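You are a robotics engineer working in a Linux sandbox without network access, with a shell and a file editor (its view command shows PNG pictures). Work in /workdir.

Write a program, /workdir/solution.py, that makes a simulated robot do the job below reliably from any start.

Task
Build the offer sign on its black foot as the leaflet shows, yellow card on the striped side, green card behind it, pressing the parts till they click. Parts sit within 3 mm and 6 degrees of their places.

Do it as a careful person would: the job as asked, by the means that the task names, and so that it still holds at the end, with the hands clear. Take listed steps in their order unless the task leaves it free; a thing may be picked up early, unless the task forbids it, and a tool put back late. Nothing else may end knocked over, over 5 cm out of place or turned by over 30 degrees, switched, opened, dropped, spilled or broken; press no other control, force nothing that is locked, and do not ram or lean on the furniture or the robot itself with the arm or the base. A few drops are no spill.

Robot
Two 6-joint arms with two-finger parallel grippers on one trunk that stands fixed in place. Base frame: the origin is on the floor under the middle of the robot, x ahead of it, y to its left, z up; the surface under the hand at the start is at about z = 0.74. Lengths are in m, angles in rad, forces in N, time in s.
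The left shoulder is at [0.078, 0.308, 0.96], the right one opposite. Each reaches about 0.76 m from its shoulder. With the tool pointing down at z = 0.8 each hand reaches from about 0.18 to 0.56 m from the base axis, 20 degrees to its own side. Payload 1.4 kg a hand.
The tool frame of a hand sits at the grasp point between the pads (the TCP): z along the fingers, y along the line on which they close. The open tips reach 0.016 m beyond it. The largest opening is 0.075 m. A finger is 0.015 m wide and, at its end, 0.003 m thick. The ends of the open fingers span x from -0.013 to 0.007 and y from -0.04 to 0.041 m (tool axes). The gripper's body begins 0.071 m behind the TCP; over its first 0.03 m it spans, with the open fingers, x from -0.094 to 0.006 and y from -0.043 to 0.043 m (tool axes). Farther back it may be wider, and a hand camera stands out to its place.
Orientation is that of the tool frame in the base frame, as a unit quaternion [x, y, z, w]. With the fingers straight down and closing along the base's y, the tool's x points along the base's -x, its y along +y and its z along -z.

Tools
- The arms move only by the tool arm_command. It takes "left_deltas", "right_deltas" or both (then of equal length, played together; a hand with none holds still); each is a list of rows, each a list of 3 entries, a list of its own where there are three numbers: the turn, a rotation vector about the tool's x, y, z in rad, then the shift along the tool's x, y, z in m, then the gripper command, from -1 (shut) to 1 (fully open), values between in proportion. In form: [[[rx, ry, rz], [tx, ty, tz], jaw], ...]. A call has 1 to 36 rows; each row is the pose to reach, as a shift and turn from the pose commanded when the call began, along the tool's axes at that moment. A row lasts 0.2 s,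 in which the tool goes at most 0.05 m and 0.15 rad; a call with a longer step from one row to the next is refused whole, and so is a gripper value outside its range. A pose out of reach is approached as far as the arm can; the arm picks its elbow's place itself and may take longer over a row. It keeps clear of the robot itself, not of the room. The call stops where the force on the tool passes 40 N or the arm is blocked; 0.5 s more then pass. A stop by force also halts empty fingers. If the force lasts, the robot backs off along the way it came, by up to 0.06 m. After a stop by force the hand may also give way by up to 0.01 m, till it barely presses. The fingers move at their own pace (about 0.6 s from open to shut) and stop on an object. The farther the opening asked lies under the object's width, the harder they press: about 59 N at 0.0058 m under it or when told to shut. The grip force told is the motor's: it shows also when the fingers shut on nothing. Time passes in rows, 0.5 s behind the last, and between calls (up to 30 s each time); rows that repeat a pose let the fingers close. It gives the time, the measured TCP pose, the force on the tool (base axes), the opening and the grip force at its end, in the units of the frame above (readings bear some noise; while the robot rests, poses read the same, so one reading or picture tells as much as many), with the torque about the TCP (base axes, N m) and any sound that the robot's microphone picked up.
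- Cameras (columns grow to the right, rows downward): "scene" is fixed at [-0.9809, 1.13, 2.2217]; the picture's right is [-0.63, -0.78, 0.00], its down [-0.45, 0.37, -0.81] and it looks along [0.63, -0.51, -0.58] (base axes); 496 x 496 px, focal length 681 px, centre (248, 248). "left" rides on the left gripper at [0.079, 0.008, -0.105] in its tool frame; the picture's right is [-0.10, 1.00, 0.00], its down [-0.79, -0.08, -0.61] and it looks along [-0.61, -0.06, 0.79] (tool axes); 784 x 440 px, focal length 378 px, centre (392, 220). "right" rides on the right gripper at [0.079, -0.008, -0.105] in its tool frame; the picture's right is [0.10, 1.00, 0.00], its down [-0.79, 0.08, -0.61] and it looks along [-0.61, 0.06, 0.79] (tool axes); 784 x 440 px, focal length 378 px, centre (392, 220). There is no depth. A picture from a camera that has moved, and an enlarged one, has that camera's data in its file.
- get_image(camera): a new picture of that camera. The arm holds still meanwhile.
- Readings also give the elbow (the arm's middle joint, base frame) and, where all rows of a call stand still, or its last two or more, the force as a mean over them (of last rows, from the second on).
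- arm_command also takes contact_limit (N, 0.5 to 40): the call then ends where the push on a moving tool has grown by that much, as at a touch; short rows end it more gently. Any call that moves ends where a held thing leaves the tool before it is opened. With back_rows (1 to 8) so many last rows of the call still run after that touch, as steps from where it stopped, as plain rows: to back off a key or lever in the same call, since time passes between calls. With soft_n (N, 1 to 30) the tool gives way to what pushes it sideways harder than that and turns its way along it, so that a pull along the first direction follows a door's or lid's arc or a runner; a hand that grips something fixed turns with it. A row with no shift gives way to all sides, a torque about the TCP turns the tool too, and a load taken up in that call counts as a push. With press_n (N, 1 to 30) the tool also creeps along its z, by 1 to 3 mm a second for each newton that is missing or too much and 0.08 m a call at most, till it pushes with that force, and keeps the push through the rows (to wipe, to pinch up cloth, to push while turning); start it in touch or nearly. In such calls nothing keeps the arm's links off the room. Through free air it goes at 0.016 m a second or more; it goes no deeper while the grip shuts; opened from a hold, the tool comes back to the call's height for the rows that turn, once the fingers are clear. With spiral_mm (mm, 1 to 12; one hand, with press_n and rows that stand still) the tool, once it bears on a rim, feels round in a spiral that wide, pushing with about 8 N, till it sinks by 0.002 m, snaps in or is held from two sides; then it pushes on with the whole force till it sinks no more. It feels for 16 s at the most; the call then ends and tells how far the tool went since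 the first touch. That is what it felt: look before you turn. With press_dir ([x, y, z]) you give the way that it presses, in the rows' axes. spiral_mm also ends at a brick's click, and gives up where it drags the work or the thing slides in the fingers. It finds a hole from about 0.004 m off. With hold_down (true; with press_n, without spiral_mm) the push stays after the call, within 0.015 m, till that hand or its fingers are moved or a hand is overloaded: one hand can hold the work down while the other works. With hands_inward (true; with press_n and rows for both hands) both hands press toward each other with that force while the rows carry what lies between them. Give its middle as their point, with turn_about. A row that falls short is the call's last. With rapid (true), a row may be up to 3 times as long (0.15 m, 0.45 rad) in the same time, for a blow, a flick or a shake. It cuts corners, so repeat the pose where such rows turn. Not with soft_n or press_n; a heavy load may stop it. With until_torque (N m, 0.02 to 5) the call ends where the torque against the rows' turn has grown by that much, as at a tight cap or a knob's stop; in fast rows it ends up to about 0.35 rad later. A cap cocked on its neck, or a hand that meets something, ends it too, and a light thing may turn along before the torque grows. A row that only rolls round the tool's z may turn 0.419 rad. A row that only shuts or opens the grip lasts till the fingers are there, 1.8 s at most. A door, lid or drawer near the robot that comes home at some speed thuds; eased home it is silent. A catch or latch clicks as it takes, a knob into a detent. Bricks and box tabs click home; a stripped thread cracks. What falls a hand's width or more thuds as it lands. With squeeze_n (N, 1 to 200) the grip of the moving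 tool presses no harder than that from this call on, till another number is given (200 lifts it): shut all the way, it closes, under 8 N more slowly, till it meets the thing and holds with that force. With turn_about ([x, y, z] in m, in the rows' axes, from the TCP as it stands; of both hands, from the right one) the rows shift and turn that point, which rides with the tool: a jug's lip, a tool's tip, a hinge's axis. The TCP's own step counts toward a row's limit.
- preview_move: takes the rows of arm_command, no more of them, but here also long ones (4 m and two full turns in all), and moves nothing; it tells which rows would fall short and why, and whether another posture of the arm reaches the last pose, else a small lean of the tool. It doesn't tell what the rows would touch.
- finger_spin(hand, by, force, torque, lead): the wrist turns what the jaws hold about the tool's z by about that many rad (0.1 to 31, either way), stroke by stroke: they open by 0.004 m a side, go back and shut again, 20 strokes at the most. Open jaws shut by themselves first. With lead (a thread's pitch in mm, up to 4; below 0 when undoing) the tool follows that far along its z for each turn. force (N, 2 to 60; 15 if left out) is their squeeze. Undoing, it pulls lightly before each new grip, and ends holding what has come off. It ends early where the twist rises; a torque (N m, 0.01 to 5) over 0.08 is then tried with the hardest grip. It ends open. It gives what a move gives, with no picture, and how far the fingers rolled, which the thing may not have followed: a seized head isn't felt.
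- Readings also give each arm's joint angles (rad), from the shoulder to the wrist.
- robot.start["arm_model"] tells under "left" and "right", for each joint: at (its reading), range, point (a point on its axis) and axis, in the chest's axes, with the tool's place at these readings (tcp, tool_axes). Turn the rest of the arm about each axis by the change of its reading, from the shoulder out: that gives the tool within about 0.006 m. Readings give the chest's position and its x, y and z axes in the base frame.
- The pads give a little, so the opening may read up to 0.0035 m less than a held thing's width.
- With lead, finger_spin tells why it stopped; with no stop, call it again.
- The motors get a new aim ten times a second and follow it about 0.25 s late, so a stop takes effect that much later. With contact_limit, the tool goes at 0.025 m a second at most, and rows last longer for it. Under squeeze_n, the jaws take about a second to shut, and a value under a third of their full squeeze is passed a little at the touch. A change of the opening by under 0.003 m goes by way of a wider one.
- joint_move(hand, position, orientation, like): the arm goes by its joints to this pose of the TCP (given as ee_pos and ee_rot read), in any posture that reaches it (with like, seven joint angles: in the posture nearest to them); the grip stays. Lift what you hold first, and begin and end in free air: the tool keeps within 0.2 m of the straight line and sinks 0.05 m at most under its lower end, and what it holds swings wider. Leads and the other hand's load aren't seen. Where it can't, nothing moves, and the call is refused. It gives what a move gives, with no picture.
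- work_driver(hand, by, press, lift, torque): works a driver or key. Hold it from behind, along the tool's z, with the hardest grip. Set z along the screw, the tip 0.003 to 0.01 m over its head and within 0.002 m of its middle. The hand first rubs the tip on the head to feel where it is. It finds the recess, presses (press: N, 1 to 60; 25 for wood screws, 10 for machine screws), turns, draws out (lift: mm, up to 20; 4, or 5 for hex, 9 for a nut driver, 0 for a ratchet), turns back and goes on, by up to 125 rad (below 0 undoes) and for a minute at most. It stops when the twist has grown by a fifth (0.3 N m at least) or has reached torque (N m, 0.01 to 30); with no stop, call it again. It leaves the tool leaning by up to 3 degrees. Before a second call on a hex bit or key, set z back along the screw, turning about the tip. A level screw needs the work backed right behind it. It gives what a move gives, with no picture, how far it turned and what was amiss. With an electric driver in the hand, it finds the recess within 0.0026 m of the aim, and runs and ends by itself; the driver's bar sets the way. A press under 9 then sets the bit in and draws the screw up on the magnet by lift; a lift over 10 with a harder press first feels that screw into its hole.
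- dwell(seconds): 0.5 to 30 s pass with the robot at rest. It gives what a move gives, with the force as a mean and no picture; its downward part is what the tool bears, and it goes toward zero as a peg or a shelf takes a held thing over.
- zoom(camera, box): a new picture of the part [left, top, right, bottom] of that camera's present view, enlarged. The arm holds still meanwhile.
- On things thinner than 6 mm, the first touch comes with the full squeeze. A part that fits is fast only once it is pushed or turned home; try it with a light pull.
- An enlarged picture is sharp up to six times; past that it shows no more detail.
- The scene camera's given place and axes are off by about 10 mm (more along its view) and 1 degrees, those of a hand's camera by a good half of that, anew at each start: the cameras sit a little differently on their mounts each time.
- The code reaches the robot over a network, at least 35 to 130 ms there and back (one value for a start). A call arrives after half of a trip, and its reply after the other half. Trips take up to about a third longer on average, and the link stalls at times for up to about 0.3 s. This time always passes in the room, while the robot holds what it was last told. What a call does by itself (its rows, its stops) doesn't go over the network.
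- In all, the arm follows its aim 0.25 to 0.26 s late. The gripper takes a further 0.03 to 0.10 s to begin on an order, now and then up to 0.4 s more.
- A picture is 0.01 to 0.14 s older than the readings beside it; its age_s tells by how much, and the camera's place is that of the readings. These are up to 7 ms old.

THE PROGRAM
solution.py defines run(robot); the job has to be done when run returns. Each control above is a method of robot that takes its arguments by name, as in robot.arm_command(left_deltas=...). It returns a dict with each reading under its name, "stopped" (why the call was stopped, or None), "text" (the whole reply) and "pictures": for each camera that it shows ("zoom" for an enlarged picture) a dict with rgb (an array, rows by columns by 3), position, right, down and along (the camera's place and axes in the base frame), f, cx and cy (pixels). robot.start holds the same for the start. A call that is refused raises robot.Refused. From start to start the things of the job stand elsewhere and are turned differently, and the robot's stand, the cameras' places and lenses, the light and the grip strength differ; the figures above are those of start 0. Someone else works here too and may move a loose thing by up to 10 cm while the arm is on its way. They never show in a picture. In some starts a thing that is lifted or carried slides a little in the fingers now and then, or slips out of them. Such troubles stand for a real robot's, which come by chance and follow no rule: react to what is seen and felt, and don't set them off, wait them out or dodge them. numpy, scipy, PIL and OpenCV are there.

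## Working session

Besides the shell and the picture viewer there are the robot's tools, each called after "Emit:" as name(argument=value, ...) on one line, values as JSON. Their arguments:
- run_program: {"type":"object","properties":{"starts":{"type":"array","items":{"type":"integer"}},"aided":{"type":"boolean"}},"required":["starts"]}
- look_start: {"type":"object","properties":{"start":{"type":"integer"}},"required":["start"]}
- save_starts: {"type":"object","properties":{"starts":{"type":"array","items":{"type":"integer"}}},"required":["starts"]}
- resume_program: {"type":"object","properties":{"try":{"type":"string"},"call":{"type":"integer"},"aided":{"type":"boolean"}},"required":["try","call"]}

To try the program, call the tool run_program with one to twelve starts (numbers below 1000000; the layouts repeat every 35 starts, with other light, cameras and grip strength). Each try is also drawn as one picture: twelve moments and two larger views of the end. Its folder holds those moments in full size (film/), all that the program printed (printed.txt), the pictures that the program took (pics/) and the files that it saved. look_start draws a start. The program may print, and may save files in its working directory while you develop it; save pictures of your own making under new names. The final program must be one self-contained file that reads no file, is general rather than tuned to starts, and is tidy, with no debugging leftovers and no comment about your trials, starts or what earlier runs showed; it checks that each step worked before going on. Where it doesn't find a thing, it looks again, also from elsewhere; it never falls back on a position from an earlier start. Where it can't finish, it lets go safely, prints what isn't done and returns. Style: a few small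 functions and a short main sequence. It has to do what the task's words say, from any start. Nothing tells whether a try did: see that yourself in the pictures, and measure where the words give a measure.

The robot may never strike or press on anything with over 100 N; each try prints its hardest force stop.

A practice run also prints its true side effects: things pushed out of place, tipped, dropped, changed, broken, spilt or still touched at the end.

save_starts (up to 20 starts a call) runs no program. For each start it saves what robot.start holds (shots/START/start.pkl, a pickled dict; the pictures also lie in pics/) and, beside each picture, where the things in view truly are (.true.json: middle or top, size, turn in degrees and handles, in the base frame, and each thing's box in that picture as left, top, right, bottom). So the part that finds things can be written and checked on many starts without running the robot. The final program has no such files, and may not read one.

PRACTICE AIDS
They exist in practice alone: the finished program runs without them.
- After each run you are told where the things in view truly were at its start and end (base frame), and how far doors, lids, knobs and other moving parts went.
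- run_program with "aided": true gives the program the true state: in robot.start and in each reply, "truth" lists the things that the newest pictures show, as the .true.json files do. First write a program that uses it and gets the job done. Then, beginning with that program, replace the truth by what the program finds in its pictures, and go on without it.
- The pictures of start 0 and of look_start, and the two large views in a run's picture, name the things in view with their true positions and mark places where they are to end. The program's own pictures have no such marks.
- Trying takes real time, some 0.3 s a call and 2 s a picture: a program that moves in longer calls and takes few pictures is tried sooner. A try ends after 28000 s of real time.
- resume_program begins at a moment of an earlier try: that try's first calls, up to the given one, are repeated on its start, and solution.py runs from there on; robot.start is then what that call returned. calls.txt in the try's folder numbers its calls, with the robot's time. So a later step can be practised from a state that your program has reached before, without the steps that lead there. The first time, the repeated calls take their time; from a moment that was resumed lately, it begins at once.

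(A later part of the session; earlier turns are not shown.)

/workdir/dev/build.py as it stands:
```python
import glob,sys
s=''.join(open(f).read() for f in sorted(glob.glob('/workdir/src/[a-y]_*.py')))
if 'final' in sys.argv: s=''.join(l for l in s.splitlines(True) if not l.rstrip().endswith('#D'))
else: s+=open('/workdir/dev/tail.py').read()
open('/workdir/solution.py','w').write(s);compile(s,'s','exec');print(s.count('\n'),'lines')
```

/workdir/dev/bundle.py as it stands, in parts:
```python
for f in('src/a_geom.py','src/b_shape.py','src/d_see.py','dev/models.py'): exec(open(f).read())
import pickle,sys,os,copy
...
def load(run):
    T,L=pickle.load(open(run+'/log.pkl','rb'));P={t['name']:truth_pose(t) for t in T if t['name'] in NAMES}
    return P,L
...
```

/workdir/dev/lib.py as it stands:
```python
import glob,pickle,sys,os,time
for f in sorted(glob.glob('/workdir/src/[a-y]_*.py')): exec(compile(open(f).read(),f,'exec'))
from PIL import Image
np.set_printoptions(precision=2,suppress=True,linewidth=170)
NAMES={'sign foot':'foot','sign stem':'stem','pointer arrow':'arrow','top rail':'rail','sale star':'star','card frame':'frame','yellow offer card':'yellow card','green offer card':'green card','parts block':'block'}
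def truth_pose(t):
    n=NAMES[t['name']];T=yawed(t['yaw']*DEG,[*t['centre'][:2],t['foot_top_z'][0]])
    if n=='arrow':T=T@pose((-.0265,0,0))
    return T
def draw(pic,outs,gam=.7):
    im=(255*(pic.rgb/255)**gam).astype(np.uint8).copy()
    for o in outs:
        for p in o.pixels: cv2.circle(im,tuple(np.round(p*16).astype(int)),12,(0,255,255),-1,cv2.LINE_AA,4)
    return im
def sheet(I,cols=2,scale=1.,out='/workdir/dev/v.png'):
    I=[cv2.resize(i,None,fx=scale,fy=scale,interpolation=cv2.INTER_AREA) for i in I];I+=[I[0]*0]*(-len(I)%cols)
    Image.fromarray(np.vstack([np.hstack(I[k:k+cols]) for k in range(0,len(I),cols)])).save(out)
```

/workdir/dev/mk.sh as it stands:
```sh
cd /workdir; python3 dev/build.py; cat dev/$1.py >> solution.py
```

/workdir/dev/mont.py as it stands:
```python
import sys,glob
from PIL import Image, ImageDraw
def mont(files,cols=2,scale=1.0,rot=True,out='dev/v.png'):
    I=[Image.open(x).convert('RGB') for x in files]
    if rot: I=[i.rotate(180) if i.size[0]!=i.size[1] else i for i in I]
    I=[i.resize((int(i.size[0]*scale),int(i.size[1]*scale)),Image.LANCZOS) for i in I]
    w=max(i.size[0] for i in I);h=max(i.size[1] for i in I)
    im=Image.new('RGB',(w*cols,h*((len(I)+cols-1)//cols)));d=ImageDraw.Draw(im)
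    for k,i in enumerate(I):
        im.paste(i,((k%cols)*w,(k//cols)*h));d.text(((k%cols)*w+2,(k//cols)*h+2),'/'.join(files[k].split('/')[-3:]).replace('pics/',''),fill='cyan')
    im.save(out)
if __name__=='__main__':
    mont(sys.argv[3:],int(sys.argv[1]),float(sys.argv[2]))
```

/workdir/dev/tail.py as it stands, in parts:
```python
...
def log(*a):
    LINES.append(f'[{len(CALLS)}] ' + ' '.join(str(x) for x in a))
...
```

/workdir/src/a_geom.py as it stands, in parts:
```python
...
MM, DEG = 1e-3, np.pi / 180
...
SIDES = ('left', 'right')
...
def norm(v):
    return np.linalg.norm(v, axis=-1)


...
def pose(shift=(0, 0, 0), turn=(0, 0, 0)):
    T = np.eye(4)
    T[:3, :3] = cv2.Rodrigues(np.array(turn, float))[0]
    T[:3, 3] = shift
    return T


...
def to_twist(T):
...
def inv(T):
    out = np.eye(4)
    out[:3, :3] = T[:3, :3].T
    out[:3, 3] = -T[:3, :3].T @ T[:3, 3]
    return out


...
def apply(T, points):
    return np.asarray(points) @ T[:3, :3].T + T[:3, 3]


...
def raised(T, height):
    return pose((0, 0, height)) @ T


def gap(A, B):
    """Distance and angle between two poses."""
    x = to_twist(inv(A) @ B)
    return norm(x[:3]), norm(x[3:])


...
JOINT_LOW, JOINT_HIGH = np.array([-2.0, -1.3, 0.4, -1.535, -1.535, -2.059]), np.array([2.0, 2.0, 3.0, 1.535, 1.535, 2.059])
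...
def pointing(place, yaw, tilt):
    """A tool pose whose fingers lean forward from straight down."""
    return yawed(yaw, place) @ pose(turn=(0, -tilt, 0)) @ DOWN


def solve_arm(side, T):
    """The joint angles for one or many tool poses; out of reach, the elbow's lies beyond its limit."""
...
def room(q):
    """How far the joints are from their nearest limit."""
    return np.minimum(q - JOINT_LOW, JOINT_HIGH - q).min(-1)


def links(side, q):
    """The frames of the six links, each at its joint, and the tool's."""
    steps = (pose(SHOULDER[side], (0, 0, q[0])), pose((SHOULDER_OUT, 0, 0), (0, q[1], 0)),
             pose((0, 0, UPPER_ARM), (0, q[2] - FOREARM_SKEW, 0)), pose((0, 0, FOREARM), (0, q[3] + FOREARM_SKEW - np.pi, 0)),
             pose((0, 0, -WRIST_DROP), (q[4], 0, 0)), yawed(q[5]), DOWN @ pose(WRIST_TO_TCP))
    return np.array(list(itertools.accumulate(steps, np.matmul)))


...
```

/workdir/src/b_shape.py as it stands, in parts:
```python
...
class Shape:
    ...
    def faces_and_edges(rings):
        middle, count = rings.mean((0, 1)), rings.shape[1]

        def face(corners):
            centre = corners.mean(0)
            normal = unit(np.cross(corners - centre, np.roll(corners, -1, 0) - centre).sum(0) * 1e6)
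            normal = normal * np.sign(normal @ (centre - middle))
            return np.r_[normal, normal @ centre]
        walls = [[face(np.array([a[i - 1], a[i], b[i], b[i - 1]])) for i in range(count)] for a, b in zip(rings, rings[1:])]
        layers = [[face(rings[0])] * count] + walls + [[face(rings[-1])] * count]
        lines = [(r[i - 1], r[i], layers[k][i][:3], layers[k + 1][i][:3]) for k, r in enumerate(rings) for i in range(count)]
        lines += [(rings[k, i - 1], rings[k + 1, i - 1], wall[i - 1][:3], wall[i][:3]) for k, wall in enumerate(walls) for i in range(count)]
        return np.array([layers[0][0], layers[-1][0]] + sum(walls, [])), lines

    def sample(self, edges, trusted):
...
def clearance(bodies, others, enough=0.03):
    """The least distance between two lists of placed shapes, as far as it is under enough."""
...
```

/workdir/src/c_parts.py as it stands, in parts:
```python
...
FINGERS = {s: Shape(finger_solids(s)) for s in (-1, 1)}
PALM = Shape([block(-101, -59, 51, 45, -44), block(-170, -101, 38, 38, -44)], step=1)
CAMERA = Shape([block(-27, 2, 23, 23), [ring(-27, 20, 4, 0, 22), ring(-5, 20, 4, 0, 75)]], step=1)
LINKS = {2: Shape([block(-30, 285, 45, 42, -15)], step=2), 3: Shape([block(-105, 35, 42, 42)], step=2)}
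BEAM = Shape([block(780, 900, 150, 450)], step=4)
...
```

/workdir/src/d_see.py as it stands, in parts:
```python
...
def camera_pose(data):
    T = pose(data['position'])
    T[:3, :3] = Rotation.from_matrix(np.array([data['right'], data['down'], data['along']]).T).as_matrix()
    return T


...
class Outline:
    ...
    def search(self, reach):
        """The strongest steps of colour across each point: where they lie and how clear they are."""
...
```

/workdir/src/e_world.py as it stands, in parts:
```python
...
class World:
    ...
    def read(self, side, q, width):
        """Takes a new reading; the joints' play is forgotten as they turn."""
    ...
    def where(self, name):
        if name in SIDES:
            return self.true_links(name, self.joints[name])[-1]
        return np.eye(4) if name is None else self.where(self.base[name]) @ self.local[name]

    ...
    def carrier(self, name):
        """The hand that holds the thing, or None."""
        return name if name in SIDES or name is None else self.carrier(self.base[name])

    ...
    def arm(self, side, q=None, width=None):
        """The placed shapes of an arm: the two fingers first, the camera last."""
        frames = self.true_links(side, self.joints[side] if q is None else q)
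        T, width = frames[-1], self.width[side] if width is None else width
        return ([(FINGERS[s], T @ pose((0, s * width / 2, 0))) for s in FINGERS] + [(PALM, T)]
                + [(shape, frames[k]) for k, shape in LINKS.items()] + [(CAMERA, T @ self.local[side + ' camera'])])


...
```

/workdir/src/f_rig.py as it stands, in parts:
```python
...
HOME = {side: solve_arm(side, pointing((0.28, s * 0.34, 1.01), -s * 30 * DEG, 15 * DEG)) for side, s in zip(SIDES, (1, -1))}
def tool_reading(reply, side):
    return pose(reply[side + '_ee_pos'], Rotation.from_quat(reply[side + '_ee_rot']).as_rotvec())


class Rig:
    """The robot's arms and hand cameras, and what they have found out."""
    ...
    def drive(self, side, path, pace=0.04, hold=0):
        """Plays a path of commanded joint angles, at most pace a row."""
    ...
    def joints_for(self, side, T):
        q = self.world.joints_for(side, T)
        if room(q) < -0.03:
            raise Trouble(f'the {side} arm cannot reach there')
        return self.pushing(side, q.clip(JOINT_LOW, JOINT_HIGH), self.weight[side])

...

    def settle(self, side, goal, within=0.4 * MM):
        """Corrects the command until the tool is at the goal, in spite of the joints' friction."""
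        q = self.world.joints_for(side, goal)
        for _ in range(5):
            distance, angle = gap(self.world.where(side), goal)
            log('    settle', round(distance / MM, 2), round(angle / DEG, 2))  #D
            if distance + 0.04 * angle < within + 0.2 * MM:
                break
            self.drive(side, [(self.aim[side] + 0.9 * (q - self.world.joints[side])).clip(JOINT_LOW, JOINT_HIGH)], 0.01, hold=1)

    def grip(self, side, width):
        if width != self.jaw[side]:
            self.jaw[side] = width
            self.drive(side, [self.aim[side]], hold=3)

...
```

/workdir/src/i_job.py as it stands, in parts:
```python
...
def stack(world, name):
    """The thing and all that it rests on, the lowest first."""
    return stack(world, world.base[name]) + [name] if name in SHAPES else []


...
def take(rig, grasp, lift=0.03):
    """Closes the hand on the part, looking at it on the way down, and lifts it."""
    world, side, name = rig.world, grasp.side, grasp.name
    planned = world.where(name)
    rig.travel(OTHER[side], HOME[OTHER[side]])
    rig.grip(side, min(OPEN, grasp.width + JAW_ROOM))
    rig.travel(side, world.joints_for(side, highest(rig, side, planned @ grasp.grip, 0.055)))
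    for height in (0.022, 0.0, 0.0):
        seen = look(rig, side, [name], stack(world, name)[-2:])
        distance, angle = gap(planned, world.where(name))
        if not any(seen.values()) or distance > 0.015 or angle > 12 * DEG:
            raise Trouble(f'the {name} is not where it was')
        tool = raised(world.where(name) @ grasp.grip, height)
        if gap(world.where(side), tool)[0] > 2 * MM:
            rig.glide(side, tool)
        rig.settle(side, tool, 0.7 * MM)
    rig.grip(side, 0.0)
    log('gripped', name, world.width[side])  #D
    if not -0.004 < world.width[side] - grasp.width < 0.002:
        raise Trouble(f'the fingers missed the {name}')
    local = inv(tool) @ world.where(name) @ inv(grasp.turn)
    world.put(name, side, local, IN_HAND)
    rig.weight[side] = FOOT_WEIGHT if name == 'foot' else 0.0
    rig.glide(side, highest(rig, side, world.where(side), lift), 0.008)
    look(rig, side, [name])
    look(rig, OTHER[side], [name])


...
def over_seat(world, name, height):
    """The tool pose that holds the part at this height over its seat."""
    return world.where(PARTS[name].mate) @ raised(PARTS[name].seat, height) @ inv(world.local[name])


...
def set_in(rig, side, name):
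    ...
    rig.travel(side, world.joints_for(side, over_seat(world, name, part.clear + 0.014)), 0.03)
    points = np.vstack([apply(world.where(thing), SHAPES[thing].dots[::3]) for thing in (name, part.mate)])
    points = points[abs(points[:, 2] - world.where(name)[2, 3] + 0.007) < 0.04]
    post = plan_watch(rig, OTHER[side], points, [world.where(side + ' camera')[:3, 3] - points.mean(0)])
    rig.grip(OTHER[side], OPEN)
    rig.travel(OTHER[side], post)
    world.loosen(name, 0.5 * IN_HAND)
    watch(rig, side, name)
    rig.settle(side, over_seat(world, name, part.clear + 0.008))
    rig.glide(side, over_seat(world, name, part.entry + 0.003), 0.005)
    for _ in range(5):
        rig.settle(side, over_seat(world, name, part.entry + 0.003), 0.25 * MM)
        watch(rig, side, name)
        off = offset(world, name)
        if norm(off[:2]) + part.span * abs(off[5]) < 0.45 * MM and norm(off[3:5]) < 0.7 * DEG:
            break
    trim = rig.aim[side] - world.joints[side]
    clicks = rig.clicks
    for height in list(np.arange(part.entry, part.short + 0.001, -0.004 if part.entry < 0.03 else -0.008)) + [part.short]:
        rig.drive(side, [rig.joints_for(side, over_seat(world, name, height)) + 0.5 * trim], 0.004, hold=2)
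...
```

View /workdir/runs/015_start4/film.png

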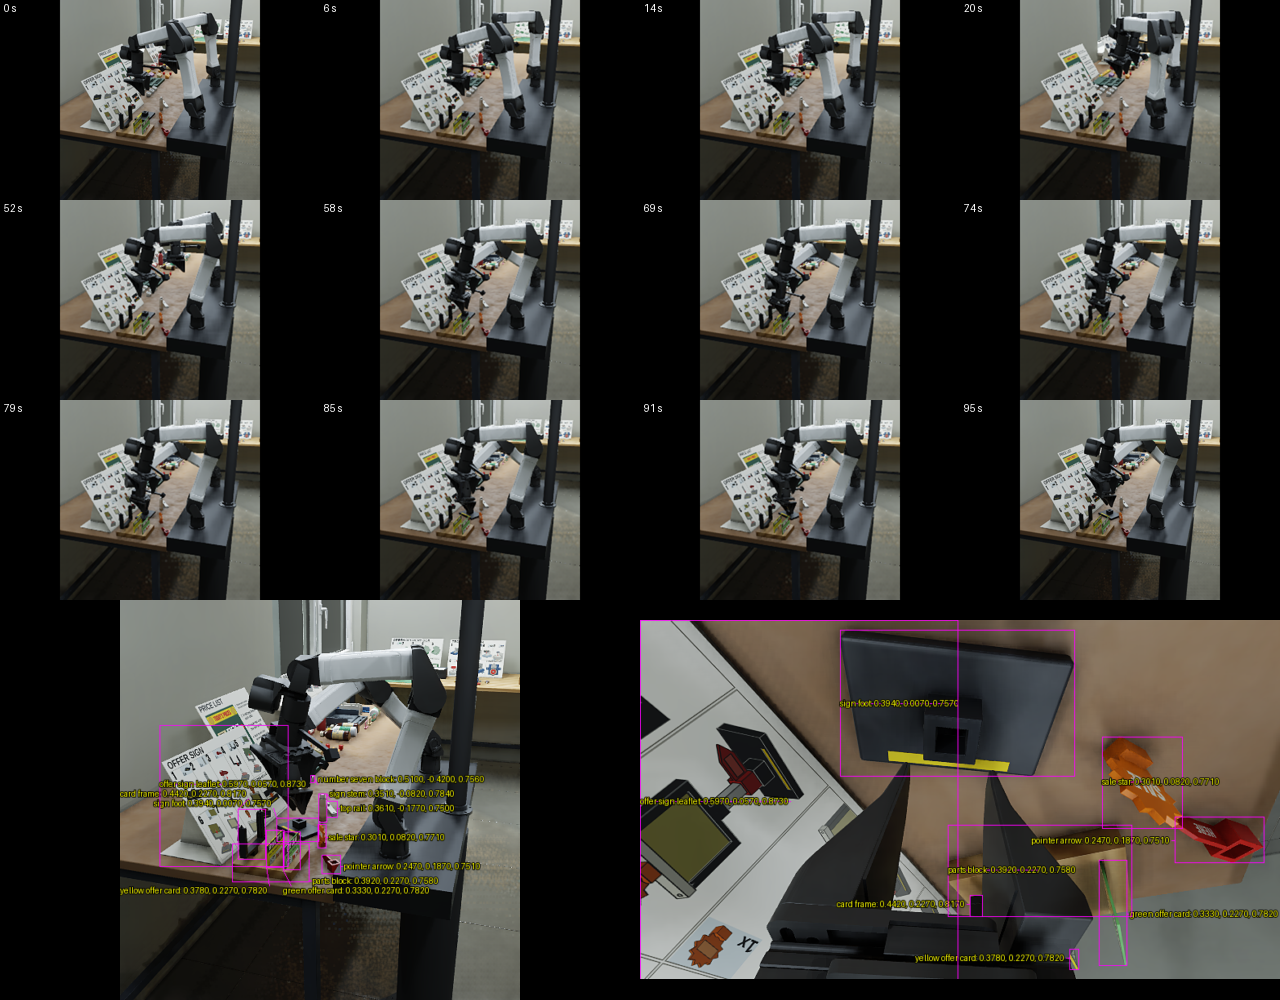

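```bash
cd /workdir; python3 - <<'E'
import re
p='src/b_shape.py';s=open(p).read()
s=s.replace("""        return np.array([layers[0][0], layers[-1][0]] + sum(walls, [])), lines
""","""        box = np.c_[np.r_[np.eye(3), -np.eye(3)], np.r_[rings.max((0, 1)), -rings.min((0, 1))]]
        return np.unique(np.vstack([layers[0][0], layers[-1][0], *sum(walls, []), box]).round(8) + 0.0, axis=0), lines
""")
open(p,'w').write(s)
p='src/f_rig.py';s=open(p).read()
a=s.index("    def settle(");b=s.index("    def grip(")
s=s[:a]+'''    def settle(self, name, goal, within):
        """Corrects the command until the hand, or the part in it, is at the goal in spite of the joints' friction."""
        world, side = self.world, self.world.carrier(name)
        q = world.joints_for(side, goal @ inv(world.where(name)) @ world.where(side))
        for k in range(9):
            now = world.where(name)
            miss = now[:3, 3] - goal[:3, 3]
            log('    settle', (miss / MM).round(2), round(gap(now, goal)[1] / DEG, 2))  #D
            if max(norm(miss * (1, 1, 0.35)), 0.06 * gap(now, goal)[1]) < within * (1 + k / 8):
                break
            self.drive(side, [(self.aim[side] + 0.7 * (q - world.joints[side])).clip(JOINT_LOW, JOINT_HIGH)], 0.01)

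'''+s[b:]
open(p,'w').write(s)
p='src/i_job.py';s=open(p).read()
s=s.replace("""    rig.settle(side, over_seat(world, name, part.clear + 0.008))
""","""    rig.settle(side, over_seat(world, name, part.clear + 0.008), 0.8 * MM)
""")
s=s.replace("rig.settle(side, over_seat(world, name, part.entry + 0.003), 0.25 * MM)","rig.settle(name, world.where(part.mate) @ raised(part.seat, part.entry + 0.003), 0.35 * MM)")
s=s.replace("rig.settle(side, tool, 0.7 * MM)","rig.settle(side, tool, 0.7 * MM if height == 0 else 1.5 * MM)")
open(p,'w').write(s)
E
python3 dev/build.py
```

```text
1320 lines
```

Emit:
run_program(starts=[4])

```text
start 4: the program ran to its end; ended at 200 s after 154 calls; force stops 0; side effects: none; picture: runs/019_start4/film.png
truly, at the start (base frame, m): sign foot middle [0.411, 0.039, 0.757], turned 87.0 degrees; pointer arrow middle [0.247, 0.187, 0.751], turned -45.0 degrees; green offer card middle [0.333, 0.227, 0.782], turned -90.0 degrees; yellow offer card middle [0.378, 0.227, 0.782], turned -90.0 degrees; sign stem middle [0.351, -0.082, 0.784], turned -122.0 degrees; card frame middle [0.442, 0.227, 0.817], turned -90.0 degrees; top rail middle [0.361, -0.177, 0.75], turned 124.0 degrees; sale star middle [0.301, 0.082, 0.771], turned -52.0 degrees; parts block middle [0.392, 0.227, 0.758], turned -90.0 degrees; offer sign leaflet middle [0.597, 0.057, 0.873], turned -93.0 degrees; number two block middle [0.51, -0.294, 0.756], turned -85.0 degrees; number nine block middle [0.51, -0.357, 0.756], turned -94.0 degrees
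truly, at the end (base frame, m): sign foot middle [0.392, 0.006, 0.757], turned 150.0 degrees; pointer arrow middle [0.247, 0.187, 0.751], turned -45.0 degrees; green offer card middle [0.333, 0.227, 0.782], turned -90.0 degrees; yellow offer card middle [0.378, 0.227, 0.782], turned -90.0 degrees; sign stem middle [0.392, 0.006, 0.8], turned -120.0 degrees; card frame middle [0.442, 0.227, 0.817], turned -90.0 degrees; top rail middle [0.361, -0.177, 0.75], turned 124.0 degrees; sale star middle [0.301, 0.082, 0.771], turned -52.0 degrees; parts block middle [0.392, 0.227, 0.758], turned -90.0 degrees; offer sign leaflet middle [0.597, 0.057, 0.873], turned -93.0 degrees
CRASH on.py", line 1314, in run
    real_run(Tap(robot))
    ~~~~~~~~^^^^^^^^^^^^
  File "solution.py", line 1283, in run
    take(rig, grasp)
    ~~~~^^^^^^^^^^^^
  File "solution.py", line 1186, in take
    raise Trouble(f'the fingers missed the {name}')
<run_path>.Trouble: the fingers missed the arrow
```

```bash
cd /workdir; d=$(ls -d runs/* | tail -1); echo $d; grep -v "settle\|fit " $d/log.txt | sed -n '/STEP stem/,$p' | cut -c1-170
```

```text
runs/019_start4
[39] STEP stem 0.7630603656666518 left [0.    0.    0.056] 25.000000000000007
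[39]   path right 0 168 0.0
[41]   path left 1 166 0.0
[53] gripped stem 0.015
[56]   path left 2 168 0.0
[58]   path right 0 168 0.0
[61]   off stem [ 0.05 -0.93 39.81 -0.42 -0.08  0.21] [0.36 0.26 0.36 0.26 0.42 0.57]
[74]   off stem [-0.94 -0.42 25.45  0.04 -0.13  0.02] [0.29 0.21 0.32 0.22 0.3  0.53]
[81]   off stem [ 0.13 -1.05 24.09 -0.16 -0.06  0.05] [0.24 0.19 0.23 0.19 0.25 0.51]
[89]   off stem [-0.42 -0.58 24.96  0.04  0.24  0.03] [0.22 0.18 0.22 0.18 0.22 0.49]
[97]   off stem [ 0.32 -0.59 25.63 -0.05 -0.13  0.06] [0.21 0.17 0.21 0.16 0.2  0.48]
[101]   off stem [ 0.04 -0.52 25.52 -0.07 -0.11  0.04] [0.19 0.17 0.19 0.15 0.18 0.46]
[102]   down 22.0 [-0.1  -0.41 23.87 -0.11  0.12  0.05] [0.47, -0.1, 0.07] 0
[103]   down 18.0 [-0.09  0.32 19.18  0.03 -0.08 -0.1 ] [0.38, -0.04, 0.35] 0
[104]   down 14.0 [-0.47  0.04 15.21  0.03  0.03  0.02] [-0.24, 0.45, 0.08] 0
[105]   down 10.0 [-0.19  0.44 11.53  0.03  0.02  0.02] [0.02, 0.13, 0.57] 0
[106]   down 6.0 [0.25 0.56 6.65 0.03 0.02 0.02] [-0.28, -0.39, 0.29] 0
[107]   down 2.0 [-0.26  0.47  5.21  0.03  0.01  0.02] [-0.49, 0.47, 2.95] 0
[108]   down 0.0 [-0.19  0.77  5.21  0.03  0.01  0.02] [0.23, -0.14, 3.53] 0
[110]   off stem [-0.69  0.05  5.55  0.05  0.13  0.03] [0.26 0.16 0.25 0.15 0.18 0.46]
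[111] TEXT None ['heard: snap']
[111]   press 4 [0.75 0.92 4.21 0.02 0.   0.01] [-0.68, 0.98, 6.58] 0
[112]   press 8 [ 1.15  0.05  3.68  0.03 -0.11 -0.1 ] [-0.63, 0.41, 11.19] 0
[113]   press 12 [ 1.69 -0.29  3.47 -0.05 -0.14  0.04] [-0.42, 0.23, 15.15] 0
[114]   press 16 [ 2.41 -0.09  3.05 -0.05 -0.14  0.04] [-0.33, 0.21, 17.98] 0
[115]   press 20 [ 3.97 -0.25  2.38 -0.13 -0.5  -0.17] [-0.91, 0.73, 22.01] 0
[116]   press 25 [ 8.94 -1.49 -2.28 -0.54 -1.69 -0.12] [-1.93, 2.05, 25.5] 0
[117]   press 30 [10.01 -2.51 -4.49 -0.55 -1.69 -0.12] [-1.82, 1.32, 29.7] 0
[120]   off stem [-0.34  0.11  4.62  0.04  0.27  0.01] [0.24 0.16 0.24 0.15 0.17 0.45]
[125]   off stem [-0.04  0.14  3.21  0.07 -0.11 -0.22] [0.27 0.27 0.33 0.25 0.27 0.59]
[125] STEP arrow 2.7257439867382462 right [0.   0.   0.02] 25.000000000000007
[125]   path left 1 166 0.0
[127]   path right 2 168 0.0
[154] gripped arrow 0.0
[154] Traceback (most recent call last):
  File "solution.py", line 1314, in run
    real_run(Tap(robot))
    ~~~~~~~~^^^^^^^^^^^^
  File "solution.py", line 1283, in run
    take(rig, grasp)
    ~~~~^^^^^^^^^^^^
  File "solution.py", line 1186, in take
    raise Trouble(f'the fingers missed the {name}')
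<run_path>.Trouble: the fingers missed the arrow

[154] cpu 50
```

```bash
cd /workdir; d=runs/019_start4; sed -n '/STEP arrow/,/gripped arrow/p' $d/log.txt | cut -c1-170; grep -n "" $d/calls.txt | sed -n '125,156p' | cut -c1-60 | grep -v arm_command; python3 dev/replay.py $d 130 133 144 154 2>&1 | tail -1
```

```text
[125] STEP arrow 2.7257439867382462 right [0.   0.   0.02] 25.000000000000007
[125]   path left 1 166 0.0
[127]   path right 2 168 0.0
[129]     fit r f1084 arrow q0.75 sh0.72 n282 su10
[130]     settle [-0.01  0.78  4.6 ] 0.38
[131]     settle [0.51 0.67 0.42] 0.19
[132]     fit r f751 arrow q0.75 sh0.92 n328 su3
[133]     settle [-0.42  0.15 22.48] 0.08
[134]     settle [-0.32  0.16 22.48] 0.08
[135]     settle [-0.32  0.16 22.48] 0.08
[136]     settle [-0.32  0.16 22.48] 0.08
[137]     settle [-0.32  0.16 22.48] 0.08
[138]     settle [-0.31  0.16 22.38] 0.08
[139]     settle [-0.31  0.16 22.38] 0.08
[140]     settle [-0.21  0.16 22.39] 0.09
[141]     settle [-0.21  0.16 22.39] 0.09
[143]     fit r f751 arrow q0.76 sh0.92 n328 su1
[144]     settle [ 4.79 13.09 89.71] 0.08
[145]     settle [ -8.79 -22.26  34.14] 0.41
[146]     settle [ -8.2  -20.17  34.11] 0.53
[147]     settle [ -8.1  -20.17  34.2 ] 0.64
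[148]     settle [ -8.1  -20.17  34.2 ] 0.64
[149]     settle [ -8.1  -20.17  34.2 ] 0.64
[150]     settle [ -8.1  -20.17  34.1 ] 0.64
[151]     settle [ -8.1  -20.17  34.1 ] 0.64
[152]     settle [ -8.   -20.17  34.1 ] 0.64
[154] gripped arrow 0.0
125:125 166.1 s zoom
129:129 176.3 s zoom
132:132 178.9 s zoom
143:143 187.1 s zoom
```

```bash
cd /workdir; python3 - <<'E'
import pickle
s,c=pickle.load(open('runs/019_start4/calls.pkl','rb'))
print(c[132][1]);print(c[132][2]['text']);print(c[132][2].keys());print(c[143][2]['text'][:600])
E
python3 dev/mont.py 2 1 runs/019_start4/film/*1[01]*.png; ls runs/019_start4/film
```

```text
{'right_deltas': [[[1.1475251871210104e-05, -0.001971785707777766, 0.00013363765697045895], [0.00438008459145145, -0.00040732259081144306, 0.008453685891576024], 0.28], [[2.4357700369597974e-05, -0.003943453608987052, 0.0002654055400084897], [0.008829862375302144, -0.0006274998242817298, 0.016852149473677414], 0.28], [[2.4357700369597974e-05, -0.003943453608987052, 0.0002654055400084897], [0.008829862375302144, -0.0006274998242817298, 0.016852149473677414], 0.28]]}
time_s: 179.8
left_ee_pos: [0.2809, 0.3398, 1.0101]
left_ee_rot: [0.257, 0.958, -0.033, 0.125]
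left_contact_force: [-0.3, -0.4, 0.3]
left_ft_torque: [0.03, 0.02, -0.01]
left_gripper_width: 0.0309
left_grasp_force: 0.0
left_joint angles: [-0.178, -0.229, 0.0, 1.89, 1.279, 1.405, -0.686]
left_elbow: [0.0206, 0.2925, 1.2184]
right_ee_pos: [0.2251, 0.2095, 0.7874]
right_ee_rot: [0.891, -0.385, -0.223, -0.095]
right_contact_force: [-0.5, -2.7, 0.9]
right_ft_torque: [0.0, 0.04, 0.0]
right_gripper_width: 0.0478
right_grasp_force: 0.1
right_joint angles: [1.19, 1.101, 0.0, 0.918, 0.902, 1.131, -1.086]
right_elbow: [0.155, -0.0642, 1.0788]
right hand out of reach, approached as far as the arm can: row 1 (row 1: the arm would meet the robot's body; short by 0.008 m and 0.0 rad)
right joints allow a turn about the tool's z of: [3.142, 0.0]
chest position: [0.0001, 0.0001, 0.96]
chest axes: [[1.0, 0.0, 0.0], [0.0, 1.0, 0.0], [0.0, 0.0, 1.0]]
dict_keys(['stopped', 'text', 'time_s', 'left_ee_pos', 'left_ee_rot', 'left_contact_force', 'left_ft_torque', 'left_gripper_width', 'left_grasp_force', 'left_joint angles', 'left_elbow', 'right_ee_pos', 'right_ee_rot', 'right_contact_force', 'right_ft_torque', 'right_gripper_width', 'right_grasp_force', 'right_joint angles', 'right_elbow', 'right hand out of reach, approached as far as the arm can', "right joints allow a turn about the tool's z of", 'chest position', 'chest axes', 'pictures'])
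time_s: 188.9
left_ee_pos: [0.2809, 0.3398, 1.0101]
left_ee_rot: [0.257, 0.958, -0.033, 0.125]
left_contact_force: [1.1, 0.0, -0.5]
left_ft_torque: [0.04, -0.01, -0.01]
left_gripper_width: 0.0309
left_grasp_force: 0.2
left_joint angles: [-0.178, -0.229, 0.0, 1.89, 1.279, 1.405, -0.686]
left_elbow: [0.0206, 0.2925, 1.2184]
right_ee_pos: [0.2304, 0.2224, 0.8549]
right_ee_rot: [0.891, -0.385, -0.223, -0.093]
right_contact_force: [-0.5, -1.5, -1.1]
right_ft_torque: [0.03, -0.03, 0.0]
right_gripper_width: 0.0478
right_grasp_force: 0.0
right_joint angles: [1.19, 1.237, 0.0, 0.38, 1.309, 1.131, -1.08
00_0s.png
01_16s.png
02_52s.png
03_64s.png
04_75s.png
05_94s.png
06_106s.png
07_125s.png
08_140s.png
09_155s.png
10_186s.png
11_200s.png
```

View /workdir/dev/v.png

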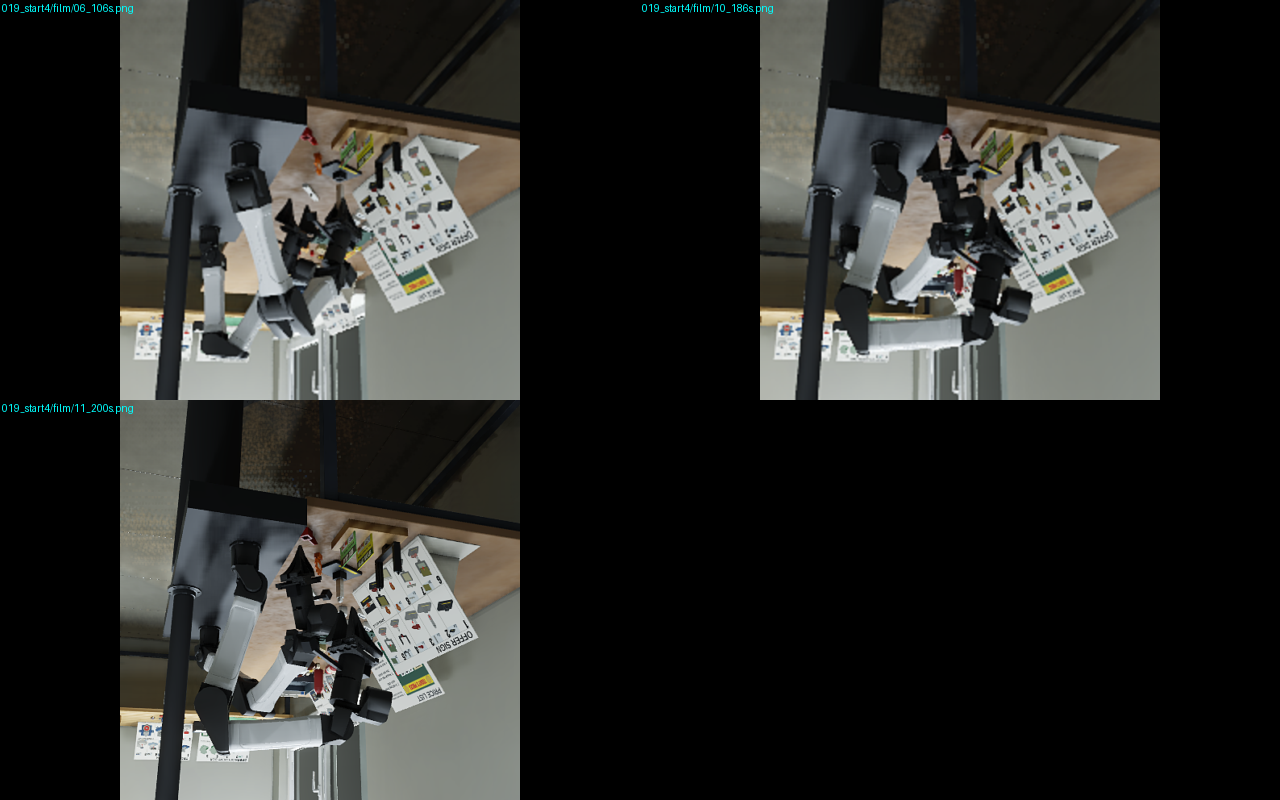

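```bash
cd /workdir; cat > dev/exp1.py <<'E'
def real_run(robot):
    rig=Rig(robot);w=rig.world;out=[]
    for s in SIDES: rig.drive(s,[HOME[s]],hold=1)
    rng=np.random.default_rng(0)
    while len(out)<260:
        side=SIDES[len(out)%2];sg=1 if side=='left' else -1
        y=rng.uniform(-.3,.42)*sg;z=rng.uniform(.755,.86);sw=np.arctan2(y-.3*sg,.2)
        yaw=sw+rng.uniform(-110,110)*DEG;tilt=rng.uniform(-25,50)*DEG
        Ts=[pointing((x,y,z),yaw,tilt) for x in np.arange(.32,.12,-.006)]
        qs=solve_arm(side,np.array(Ts));ok=room(qs)>.03
        if not ok[0]:continue
        n=len(ok) if ok.all() else np.argmin(ok)
        Ts=Ts[:n]
        if n<5 or clearance(w.arm(side,qs[n-1]),rig.room[1:2])>.025 or clearance(w.arm(side,qs[0]),rig.room[1:2])<.025:continue
        back=inv(links(side,rig.aim[side])[-1])
        pre=[links(side,(HOME[side]+qs[0])/2)[-1]]
        tw=[to_twist(back@T).tolist() for T in pre+Ts]
        try:r=robot.preview_move(**{side+'_deltas':[[x[3:],x[:3],0.0] for x in tw]})
        except robot.Refused as e: r={'text':'REFUSED '+str(e)}
        out.append((side,np.array(Ts),r['text']))
    pickle.dump(out,open('prev.pkl','wb'))
E
sh dev/mk.sh exp1
```

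```text
1320 lines
```

Emit:
run_program(starts=[4])

```text
start 4: the program ran to its end; ended at 28 s after 262 calls; force stops 0; side effects: none; picture: runs/020_start4/film.png
truly, at the start (base frame, m): sign foot middle [0.411, 0.039, 0.757], turned 87.0 degrees; pointer arrow middle [0.247, 0.187, 0.751], turned -45.0 degrees; green offer card middle [0.333, 0.227, 0.782], turned -90.0 degrees; yellow offer card middle [0.378, 0.227, 0.782], turned -90.0 degrees; sign stem middle [0.351, -0.082, 0.784], turned -122.0 degrees; card frame middle [0.442, 0.227, 0.817], turned -90.0 degrees; top rail middle [0.361, -0.177, 0.75], turned 124.0 degrees; sale star middle [0.301, 0.082, 0.771], turned -52.0 degrees; parts block middle [0.392, 0.227, 0.758], turned -90.0 degrees; offer sign leaflet middle [0.597, 0.057, 0.873], turned -93.0 degrees; number two block middle [0.51, -0.294, 0.756], turned -85.0 degrees; number nine block middle [0.51, -0.357, 0.756], turned -94.0 degrees
truly, at the end (base frame, m): sign foot middle [0.411, 0.039, 0.757], turned 87.0 degrees; pointer arrow middle [0.247, 0.187, 0.751], turned -45.0 degrees; green offer card middle [0.333, 0.227, 0.782], turned -90.0 degrees; yellow offer card middle [0.378, 0.227, 0.782], turned -90.0 degrees; sign stem middle [0.351, -0.082, 0.784], turned -122.0 degrees; card frame middle [0.442, 0.227, 0.817], turned -90.0 degrees; top rail middle [0.361, -0.177, 0.75], turned 124.0 degrees; sale star middle [0.301, 0.082, 0.771], turned -52.0 degrees; parts block middle [0.392, 0.227, 0.758], turned -90.0 degrees; number nine block middle [0.51, -0.357, 0.756], turned -94.0 degrees; number two block middle [0.51, -0.294, 0.756], turned -85.0 degrees; number seven block middle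 [0.51, -0.42, 0.756], turned -99.0 degrees; number six block middle [0.582, -0.357, 0.756], turned -94.0 degrees; number three block middle [0.582, -0.294, 0.756], turned -91.0 degrees; number one block middle [0.582, -0.42, 0.756], turned -83.0 degrees
```

```bash
cd /workdir; python3 - <<'E'
import pickle,glob
o=pickle.load(open(sorted(glob.glob('runs/*/prev.pkl'))[-1],'rb'))
for s,T,t in o[:5]: print(s,len(T),t[:700],'\n')
E
```

```text
left 34 left hand would fall short: row 8, 9, 10, 11, 12, 13, 14, 15, 16, 17, 18, 19, 20, 21, 22, 23, 24, 25, 26, 27, 28, 29, 30, 31, 32, 33, 34, 35 (row 8: the arm would meet the robot's body; short by 0.005 m and 0.0 rad; no clear posture reaches the last pose from here) 

right 34 right hand would fall short: row 18, 19, 20, 21, 22, 23, 24, 25, 26, 27, 28, 29, 30, 31, 32, 33, 34, 35 (row 18: the arm would meet the robot's body; short by 0.006 m and 0.0 rad; no clear posture reaches the last pose from here) 

left 34 left hand would fall short: row 21, 22, 23, 24, 25, 26, 27, 28, 29, 30, 31, 32, 33, 34, 35 (row 21: the arm would meet the robot's body; short by 0.006 m and 0.0 rad; no clear posture reaches the last pose from here) 

right 34 right hand would fall short: row 20, 21, 22, 23, 24, 25, 26, 27, 28, 29, 30, 31, 32, 33, 34, 35 (row 20: the arm would meet the robot's body; short by 0.005 m and 0.0 rad; no clear posture reaches the last pose from here) 

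left 34 left hand would fall short: row 25, 26, 27, 28, 29, 30, 31, 32, 33, 34, 35 (row 25: the arm would meet the robot's body; short by 0.004 m and 0.0 rad; no clear posture reaches the last pose from here) 
```

```bash
cd /workdir; cat > /tmp/pv.py <<'E'
import pickle,glob,re,sys
sys.path.insert(0,'dev')
from lib import *
np.set_printoptions(precision=1,suppress=True,linewidth=200)
o=pickle.load(open(sorted(glob.glob('runs/*/prev.pkl'))[-1],'rb'))
st,_=pickle.load(open(sorted(glob.glob('runs/020*/calls.pkl'))[-1],'rb'))
mount={s:inv(tool_reading(st,s))@camera_pose(st['pictures'][s]) for s in SIDES}
def arm(side,T,width=.0375):
    f=links(side,solve_arm(side,T))
    return [(FINGERS[s], T @ pose((0, s * width / 2, 0))) for s in FINGERS] + [(PALM, T)]+[(sh,f[k]) for k,sh in LINKS.items()]+[(CAMERA,T@mount[side])]
D=[];odd=[]
for s,T,t in o:
    m=re.search(r"\(row (\d+): (.*?); short by ([\d.]+)",t)
    if not m: odd.append(t[:80]);D.append((s,T[-1],False));continue
    k=int(m[1])-2
    if "robot's body" not in m[2] or k<1: odd.append((k,m[2]));continue
    D.append((s,pose((float(m[3]),0,0))@T[k],True))
from collections import Counter
print(Counter(odd))
if __name__=='__main__':
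  R=[]
  for s,T,hit in D:
    c=np.array([clearance([b],[(BEAM,np.eye(4))],.09) for b in arm(s,T)])*1e3
    R.append((hit,np.argmin(c),c.min()))
  R=np.array(R)
  for h in (1,0):
    for k in range(6):
        v=R[(R[:,0]==h)&(R[:,1]==k),2]
        if len(v):print(h,k,len(v),np.percentile(v,[0,5,25,50,75,95,100]))
E
python3 /tmp/pv.py
```

```text
Counter({'every row is in reach': 3})
1 0 21 [-16.3 -13.2   7.1  12.1  17.3  25.6  31.7]
1 1 15 [-13.6  -7.8   4.3   8.4  15.4  26.4  27.2]
1 2 69 [-11.8  -3.1  13.   18.8  25.   31.1  32. ]
1 4 25 [-15.4   3.5  13.8  18.8  25.2  26.1  29.1]
1 5 127 [-51.7 -44.8 -22.4  -6.4   4.6  20.5  36.2]
0 2 1 [27.9 27.9 27.9 27.9 27.9 27.9 27.9]
0 5 2 [-16.3 -14.9  -9.3  -2.3   4.7  10.3  11.7]
```

```bash
cd /workdir; cat > /tmp/pv2.py <<'E'
__name__='x'
exec(open('/tmp/pv.py').read())
import matplotlib;matplotlib.use('Agg');import matplotlib.pyplot as plt
R=[]
for s,T,hit in D:
    if not hit:continue
    c=np.array([clearance([b],[(BEAM,np.eye(4))],.2) for b in arm(s,T)])*1e3
    q=solve_arm(s,T)
    yaw=np.arctan2(-T[0,1],T[1,1])/DEG;tilt=np.arctan2(-T[2,0],-T[2,2])/DEG
    R.append([*c,T[0,3],T[1,3]*(1 if s=='left' else -1),T[2,3],yaw*(1 if s=='left' else -1),tilt])
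R=np.array(R)
f,a=plt.subplots(2,3,figsize=(15,9));a=a.ravel()
nc=R[:,:5].min(1)
a[0].scatter(nc,R[:,5],c=R[:,:5].argmin(1),cmap='tab10',vmin=0,vmax=10);a[0].set_xlabel('no cam');a[0].set_ylabel('cam')
for k,n in zip((7,8,9,10),('y','z','yaw','tilt')): a[k-6].scatter(R[:,k],nc,c=R[:,:5].argmin(1),cmap='tab10',vmin=0,vmax=10);a[k-6].set_xlabel(n)
a[5].scatter(R[:,9],R[:,6],c=R[:,10]);plt.tight_layout();plt.savefig('dev/v.png',dpi=80)
E
python3 /tmp/pv2.py
```

```text
Counter({'every row is in reach': 3})Traceback (most recent call last):
  File "/tmp/pv2.py", line 3, in <module>
    import matplotlib;matplotlib.use('Agg');import matplotlib.pyplot as plt
    ^^^^^^^^^^^^^^^^^
ModuleNotFoundError: No module named 'matplotlib'
```

View /workdir/dev/v.png

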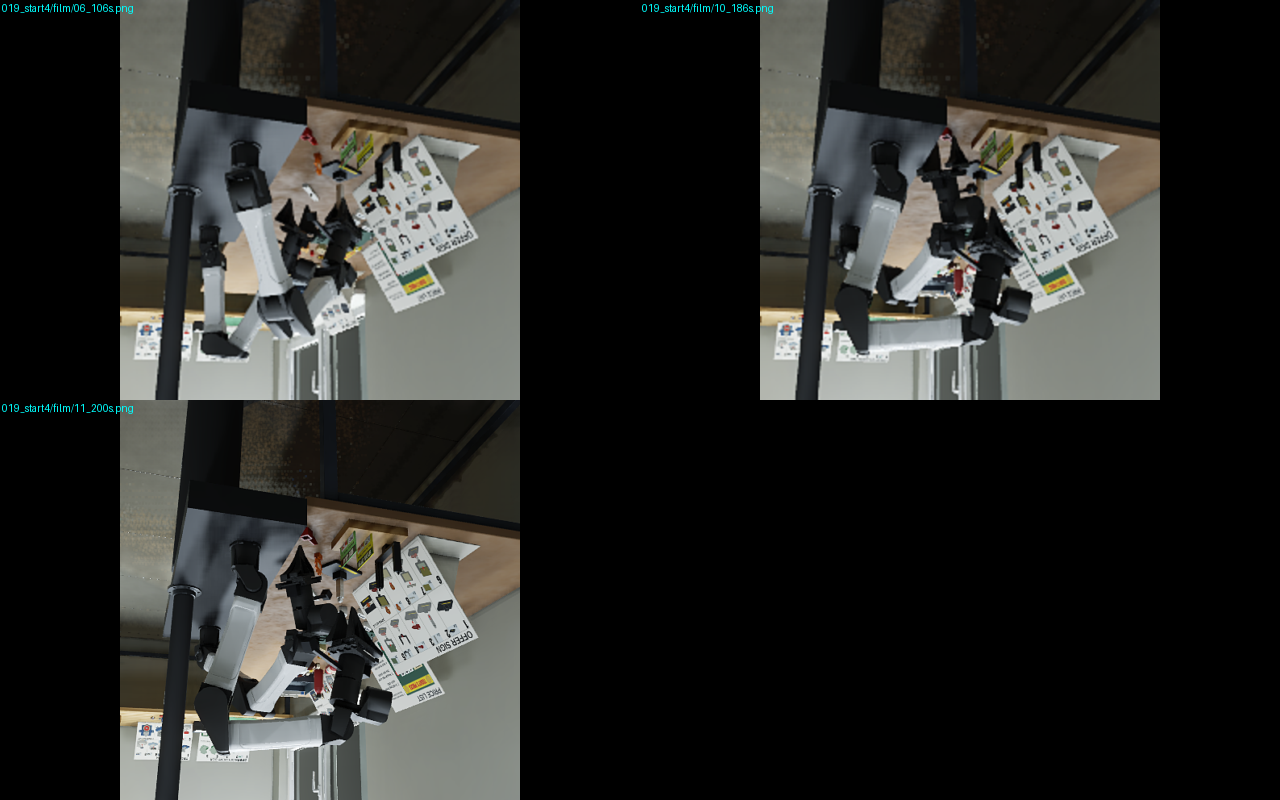

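```bash
cd /workdir; cat > /tmp/pv2.py <<'E'
__name__='x'
exec(open('/tmp/pv.py').read())
from scipy.optimize import least_squares
H=[(s,T) for s,T,h in D if h]
def dense(sh): return np.vstack([sh.corners,sh.points[::4]])
P=[[] for _ in range(5)]
for s,T in H:
    b=arm(s,T);pts=[apply(t,dense(sh)) for sh,t in b]
    P[0].append(np.vstack(pts[:2]));P[1].append(pts[2]);P[2].append(pts[4]);P[3].append(pts[5]);P[4].append(pts[3])
P=[np.array(p) for p in P]
def dist(p,x,top,bot,hy):
    d=np.stack([p[...,0]-x,np.maximum(p[...,2]-top,bot-p[...,2]),abs(p[...,1])-hy],-1)
    return (norm(d.clip(0))+d.max(-1).clip(None,0)).min(1)
def res(v): return np.min([dist(P[k],*v[:4])-v[4+k] for k in range(4)],0)*1e3
for top in (.86,.88,.9):
  for bot in (.78,.82):
    r=least_squares(res,[.15,top,bot,.42,.015,.015,.015,.01],loss='soft_l1',f_scale=2,x_scale=.01)
    print((r.x*1e3).round(1),round(r.cost),np.percentile(r.fun,[0,5,25,50,75,95,100]))
    v=r.x
w=np.argmin([dist(P[k],*v[:4])-v[4+k] for k in range(4)],0)
for k in range(4): print(k,(w==k).sum(),np.percentile(r.fun[w==k],[0,5,25,50,75,95,100]))
for i in np.argsort(-abs(r.fun))[:14]:
    s,T=H[i];print(s,w[i],round(r.fun[i],1),T[:3,3]*1e3,round(np.arctan2(-T[0,1],T[1,1])/DEG),round(np.arctan2(-T[2,0],-T[2,2])/DEG))
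E
python3 /tmp/pv2.py
```

```text
Counter({'every row is in reach': 3})
[227.1 913.  759.9 487.  -50.5 -49.4 -39.1 -71.4] 1402 [-13.9  -9.4  -3.7   0.    2.6   5.1  33. ]
[190.8 874.  792.3 444.9 -12.6 -26.1  -4.2 -34.6] 1442 [-12.8  -9.5  -3.1   0.    2.6   6.2  34.3]
[185.9 876.6 779.5 454.6 -11.5  -8.5   4.8 -33.1] 1454 [-14.9  -9.   -3.5  -0.1   2.8   5.3  37.5]
[ 494.5 1136.2  578.8  690.3 -278.5 -278.3 -272.7 -278.5] 8 [-0.3 -0.3 -0.1 -0.1  0.1  0.5  1.3]
[201.3 887.  778.2 469.3 -23.9 -46.3  -7.3 -46.2] 1447 [-12.3  -9.7  -3.2   0.2   2.7   6.5  33. ]
[224.8 893.7 878.1 451.5  -7.7  -7.5  -7.6  -7.6] 9 [-0.3 -0.3 -0.2 -0.1  0.1  0.5  1.6]
0 86 [-0.1 -0.1 -0.1 -0.   0.1  0.3  0.5]
1 105 [-0.3 -0.3 -0.2 -0.2  0.1  0.7  1.6]
2 6 [-0.2 -0.2 -0.1 -0.   0.   0.2  0.3]
3 60 [-0.2 -0.2 -0.1 -0.1  0.1  0.5  0.6]
right 1 1.6 [272.  -97.9 817.4] 122 -14
right 1 1.2 [ 232.  -417.8  791.8] -103 4
left 1 0.9 [269.  242.2 808.9] -121 -8
left 1 0.8 [187.  -57.9 781.1] 29 -24
right 1 0.8 [ 225.  -298.1  782.3] -76 -10
left 1 0.7 [228.  310.  755.2] 89 0
right 1 0.7 [259.   70.8 760.6] 171 7
right 1 0.7 [250.   78.6 794.3] 105 -1
right 1 0.7 [ 204.  -163.8  777.3] -47 -16
right 1 0.6 [ 184.  -272.   770.9] -27 -24
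left 3 0.6 [ 295.  -183.   785.9] -28 28
left 1 0.6 [186.   12.8 810.9] -15 -13
right 1 0.5 [285.   61.8 791.5] 162 -13
left 3 0.5 [226.  315.9 792.5] 20 13
```

```bash
cd /workdir; cat > /tmp/pv3.py <<'E'
__name__='x'
exec(open('/tmp/pv.py').read())
from scipy.optimize import least_squares
H=[(s,T) for s,T,h in D if h]
Ts=np.array([T for s,T in H]);sg=np.array([1 if s=='left' else -1 for s,T in H]);L3=np.array([links(s,solve_arm(s,T))[3] for s,T in H])
def sd(p,top,bot):
    d=np.stack([p[...,0]-.15,np.maximum(p[...,2]-top,bot-p[...,2]),abs(p[...,1])-.45],-1)
    return (norm(d.clip(0))+d.max(-1).clip(None,0))
def each(v):
    S=v[2:].reshape(-1,4);out=[]
    for k,(x,y,z,r) in enumerate(S):
        F=L3 if k<2 else Ts
        p=np.einsum('nij,nj->ni',F[:,:3,:3],np.c_[np.full(len(F),x),y*(sg if k>=2 else sg*0+1),np.full(len(F),z)])+F[:,:3,3]
        out.append(sd(p,*v[:2])-r)
    return np.array(out)*1e3
S0=np.array([(0,0,0,.055),(0,0,-.07,.055),(0,0,0,.035),(.079,.008,-.105,.03),(-.07,.02,-.07,.04),(-.07,-.02,-.07,.04),(-.02,.02,-.07,.04),(-.02,-.02,-.07,.04),(-.044,0,-.14,.05),(0,.02,-.02,.03),(0,-.02,-.02,.03)])
best=None;rng=np.random.default_rng(0)
for it in range(25):
    v0=np.r_[rng.uniform(.86,.9),rng.uniform(.76,.8),(S0+rng.normal(0,.008,S0.shape)).ravel()]
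    r=least_squares(lambda v:np.r_[each(v).min(0),(v[2:]-S0.ravel())*25],v0,loss='soft_l1',f_scale=1.5,x_scale=.01,max_nfev=80)
    if best is None or r.cost<best.cost:best=r
v=best.x;e=each(v);print(v[:2]*1e3,best.cost,np.percentile(e.min(0),[0,1,5,25,50,75,95,99,100]))
for k,s in enumerate(v[2:].reshape(-1,4)):print(k,s*1e3,(e.argmin(0)==k).sum())
for i in np.argsort(-abs(e.min(0)))[:8]:
    s,T=H[i];print(s,e.argmin(0)[i],round(e.min(0)[i],1),T[:3,3]*1e3,round(np.arctan2(-T[0,1],T[1,1])/DEG),round(np.arctan2(-T[2,0],-T[2,2])/DEG))
E
python3 /tmp/pv3.py
```

```text
Counter({'every row is in reach': 3})
[853.6 802.9] 610.815638458318 [-13.6  -6.1  -3.5  -1.1  -0.1   1.2   3.7  35.4  42.9]
0 [-4.1  6.2  4.9 53.7] 0
1 [ -1.1   3.9 -70.6  50.1] 0
2 [-12.3  29.2 -13.6  39.2] 19
3 [  84.2    9.5 -124.4   30.3] 39
4 [-73.   16.5 -71.9  36.8] 0
5 [-86.8 -55.5 -61.4  23.8] 26
6 [ -8.5  44.5 -45.1  35. ] 56
7 [-40.4 -32.5 -51.9  44. ] 17
8 [ -42.2   -0.4 -144.6   52.4] 0
9 [ -6.6 -28.5  -7.2  34.8] 44
10 [ -5.3 -47.3 -51.2  32.6] 56
right 2 42.9 [ 223.  -343.9  845.3] -5 3
left 9 42.8 [226.  310.  856.9] -10 5
right 6 38.8 [ 236.  -313.5  841.3] -28 10
left 9 32.6 [214.  291.7 816.4] -8 -6
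right 10 20.8 [ 229.  -203.   841.9] 36 24
right 2 19.5 [ 198.  -325.6  821.6] -8 -13
left 9 13.8 [192.  250.3 835.2] -3 -12
left 3 -13.6 [233.  344.2 760.1] -54 23
```

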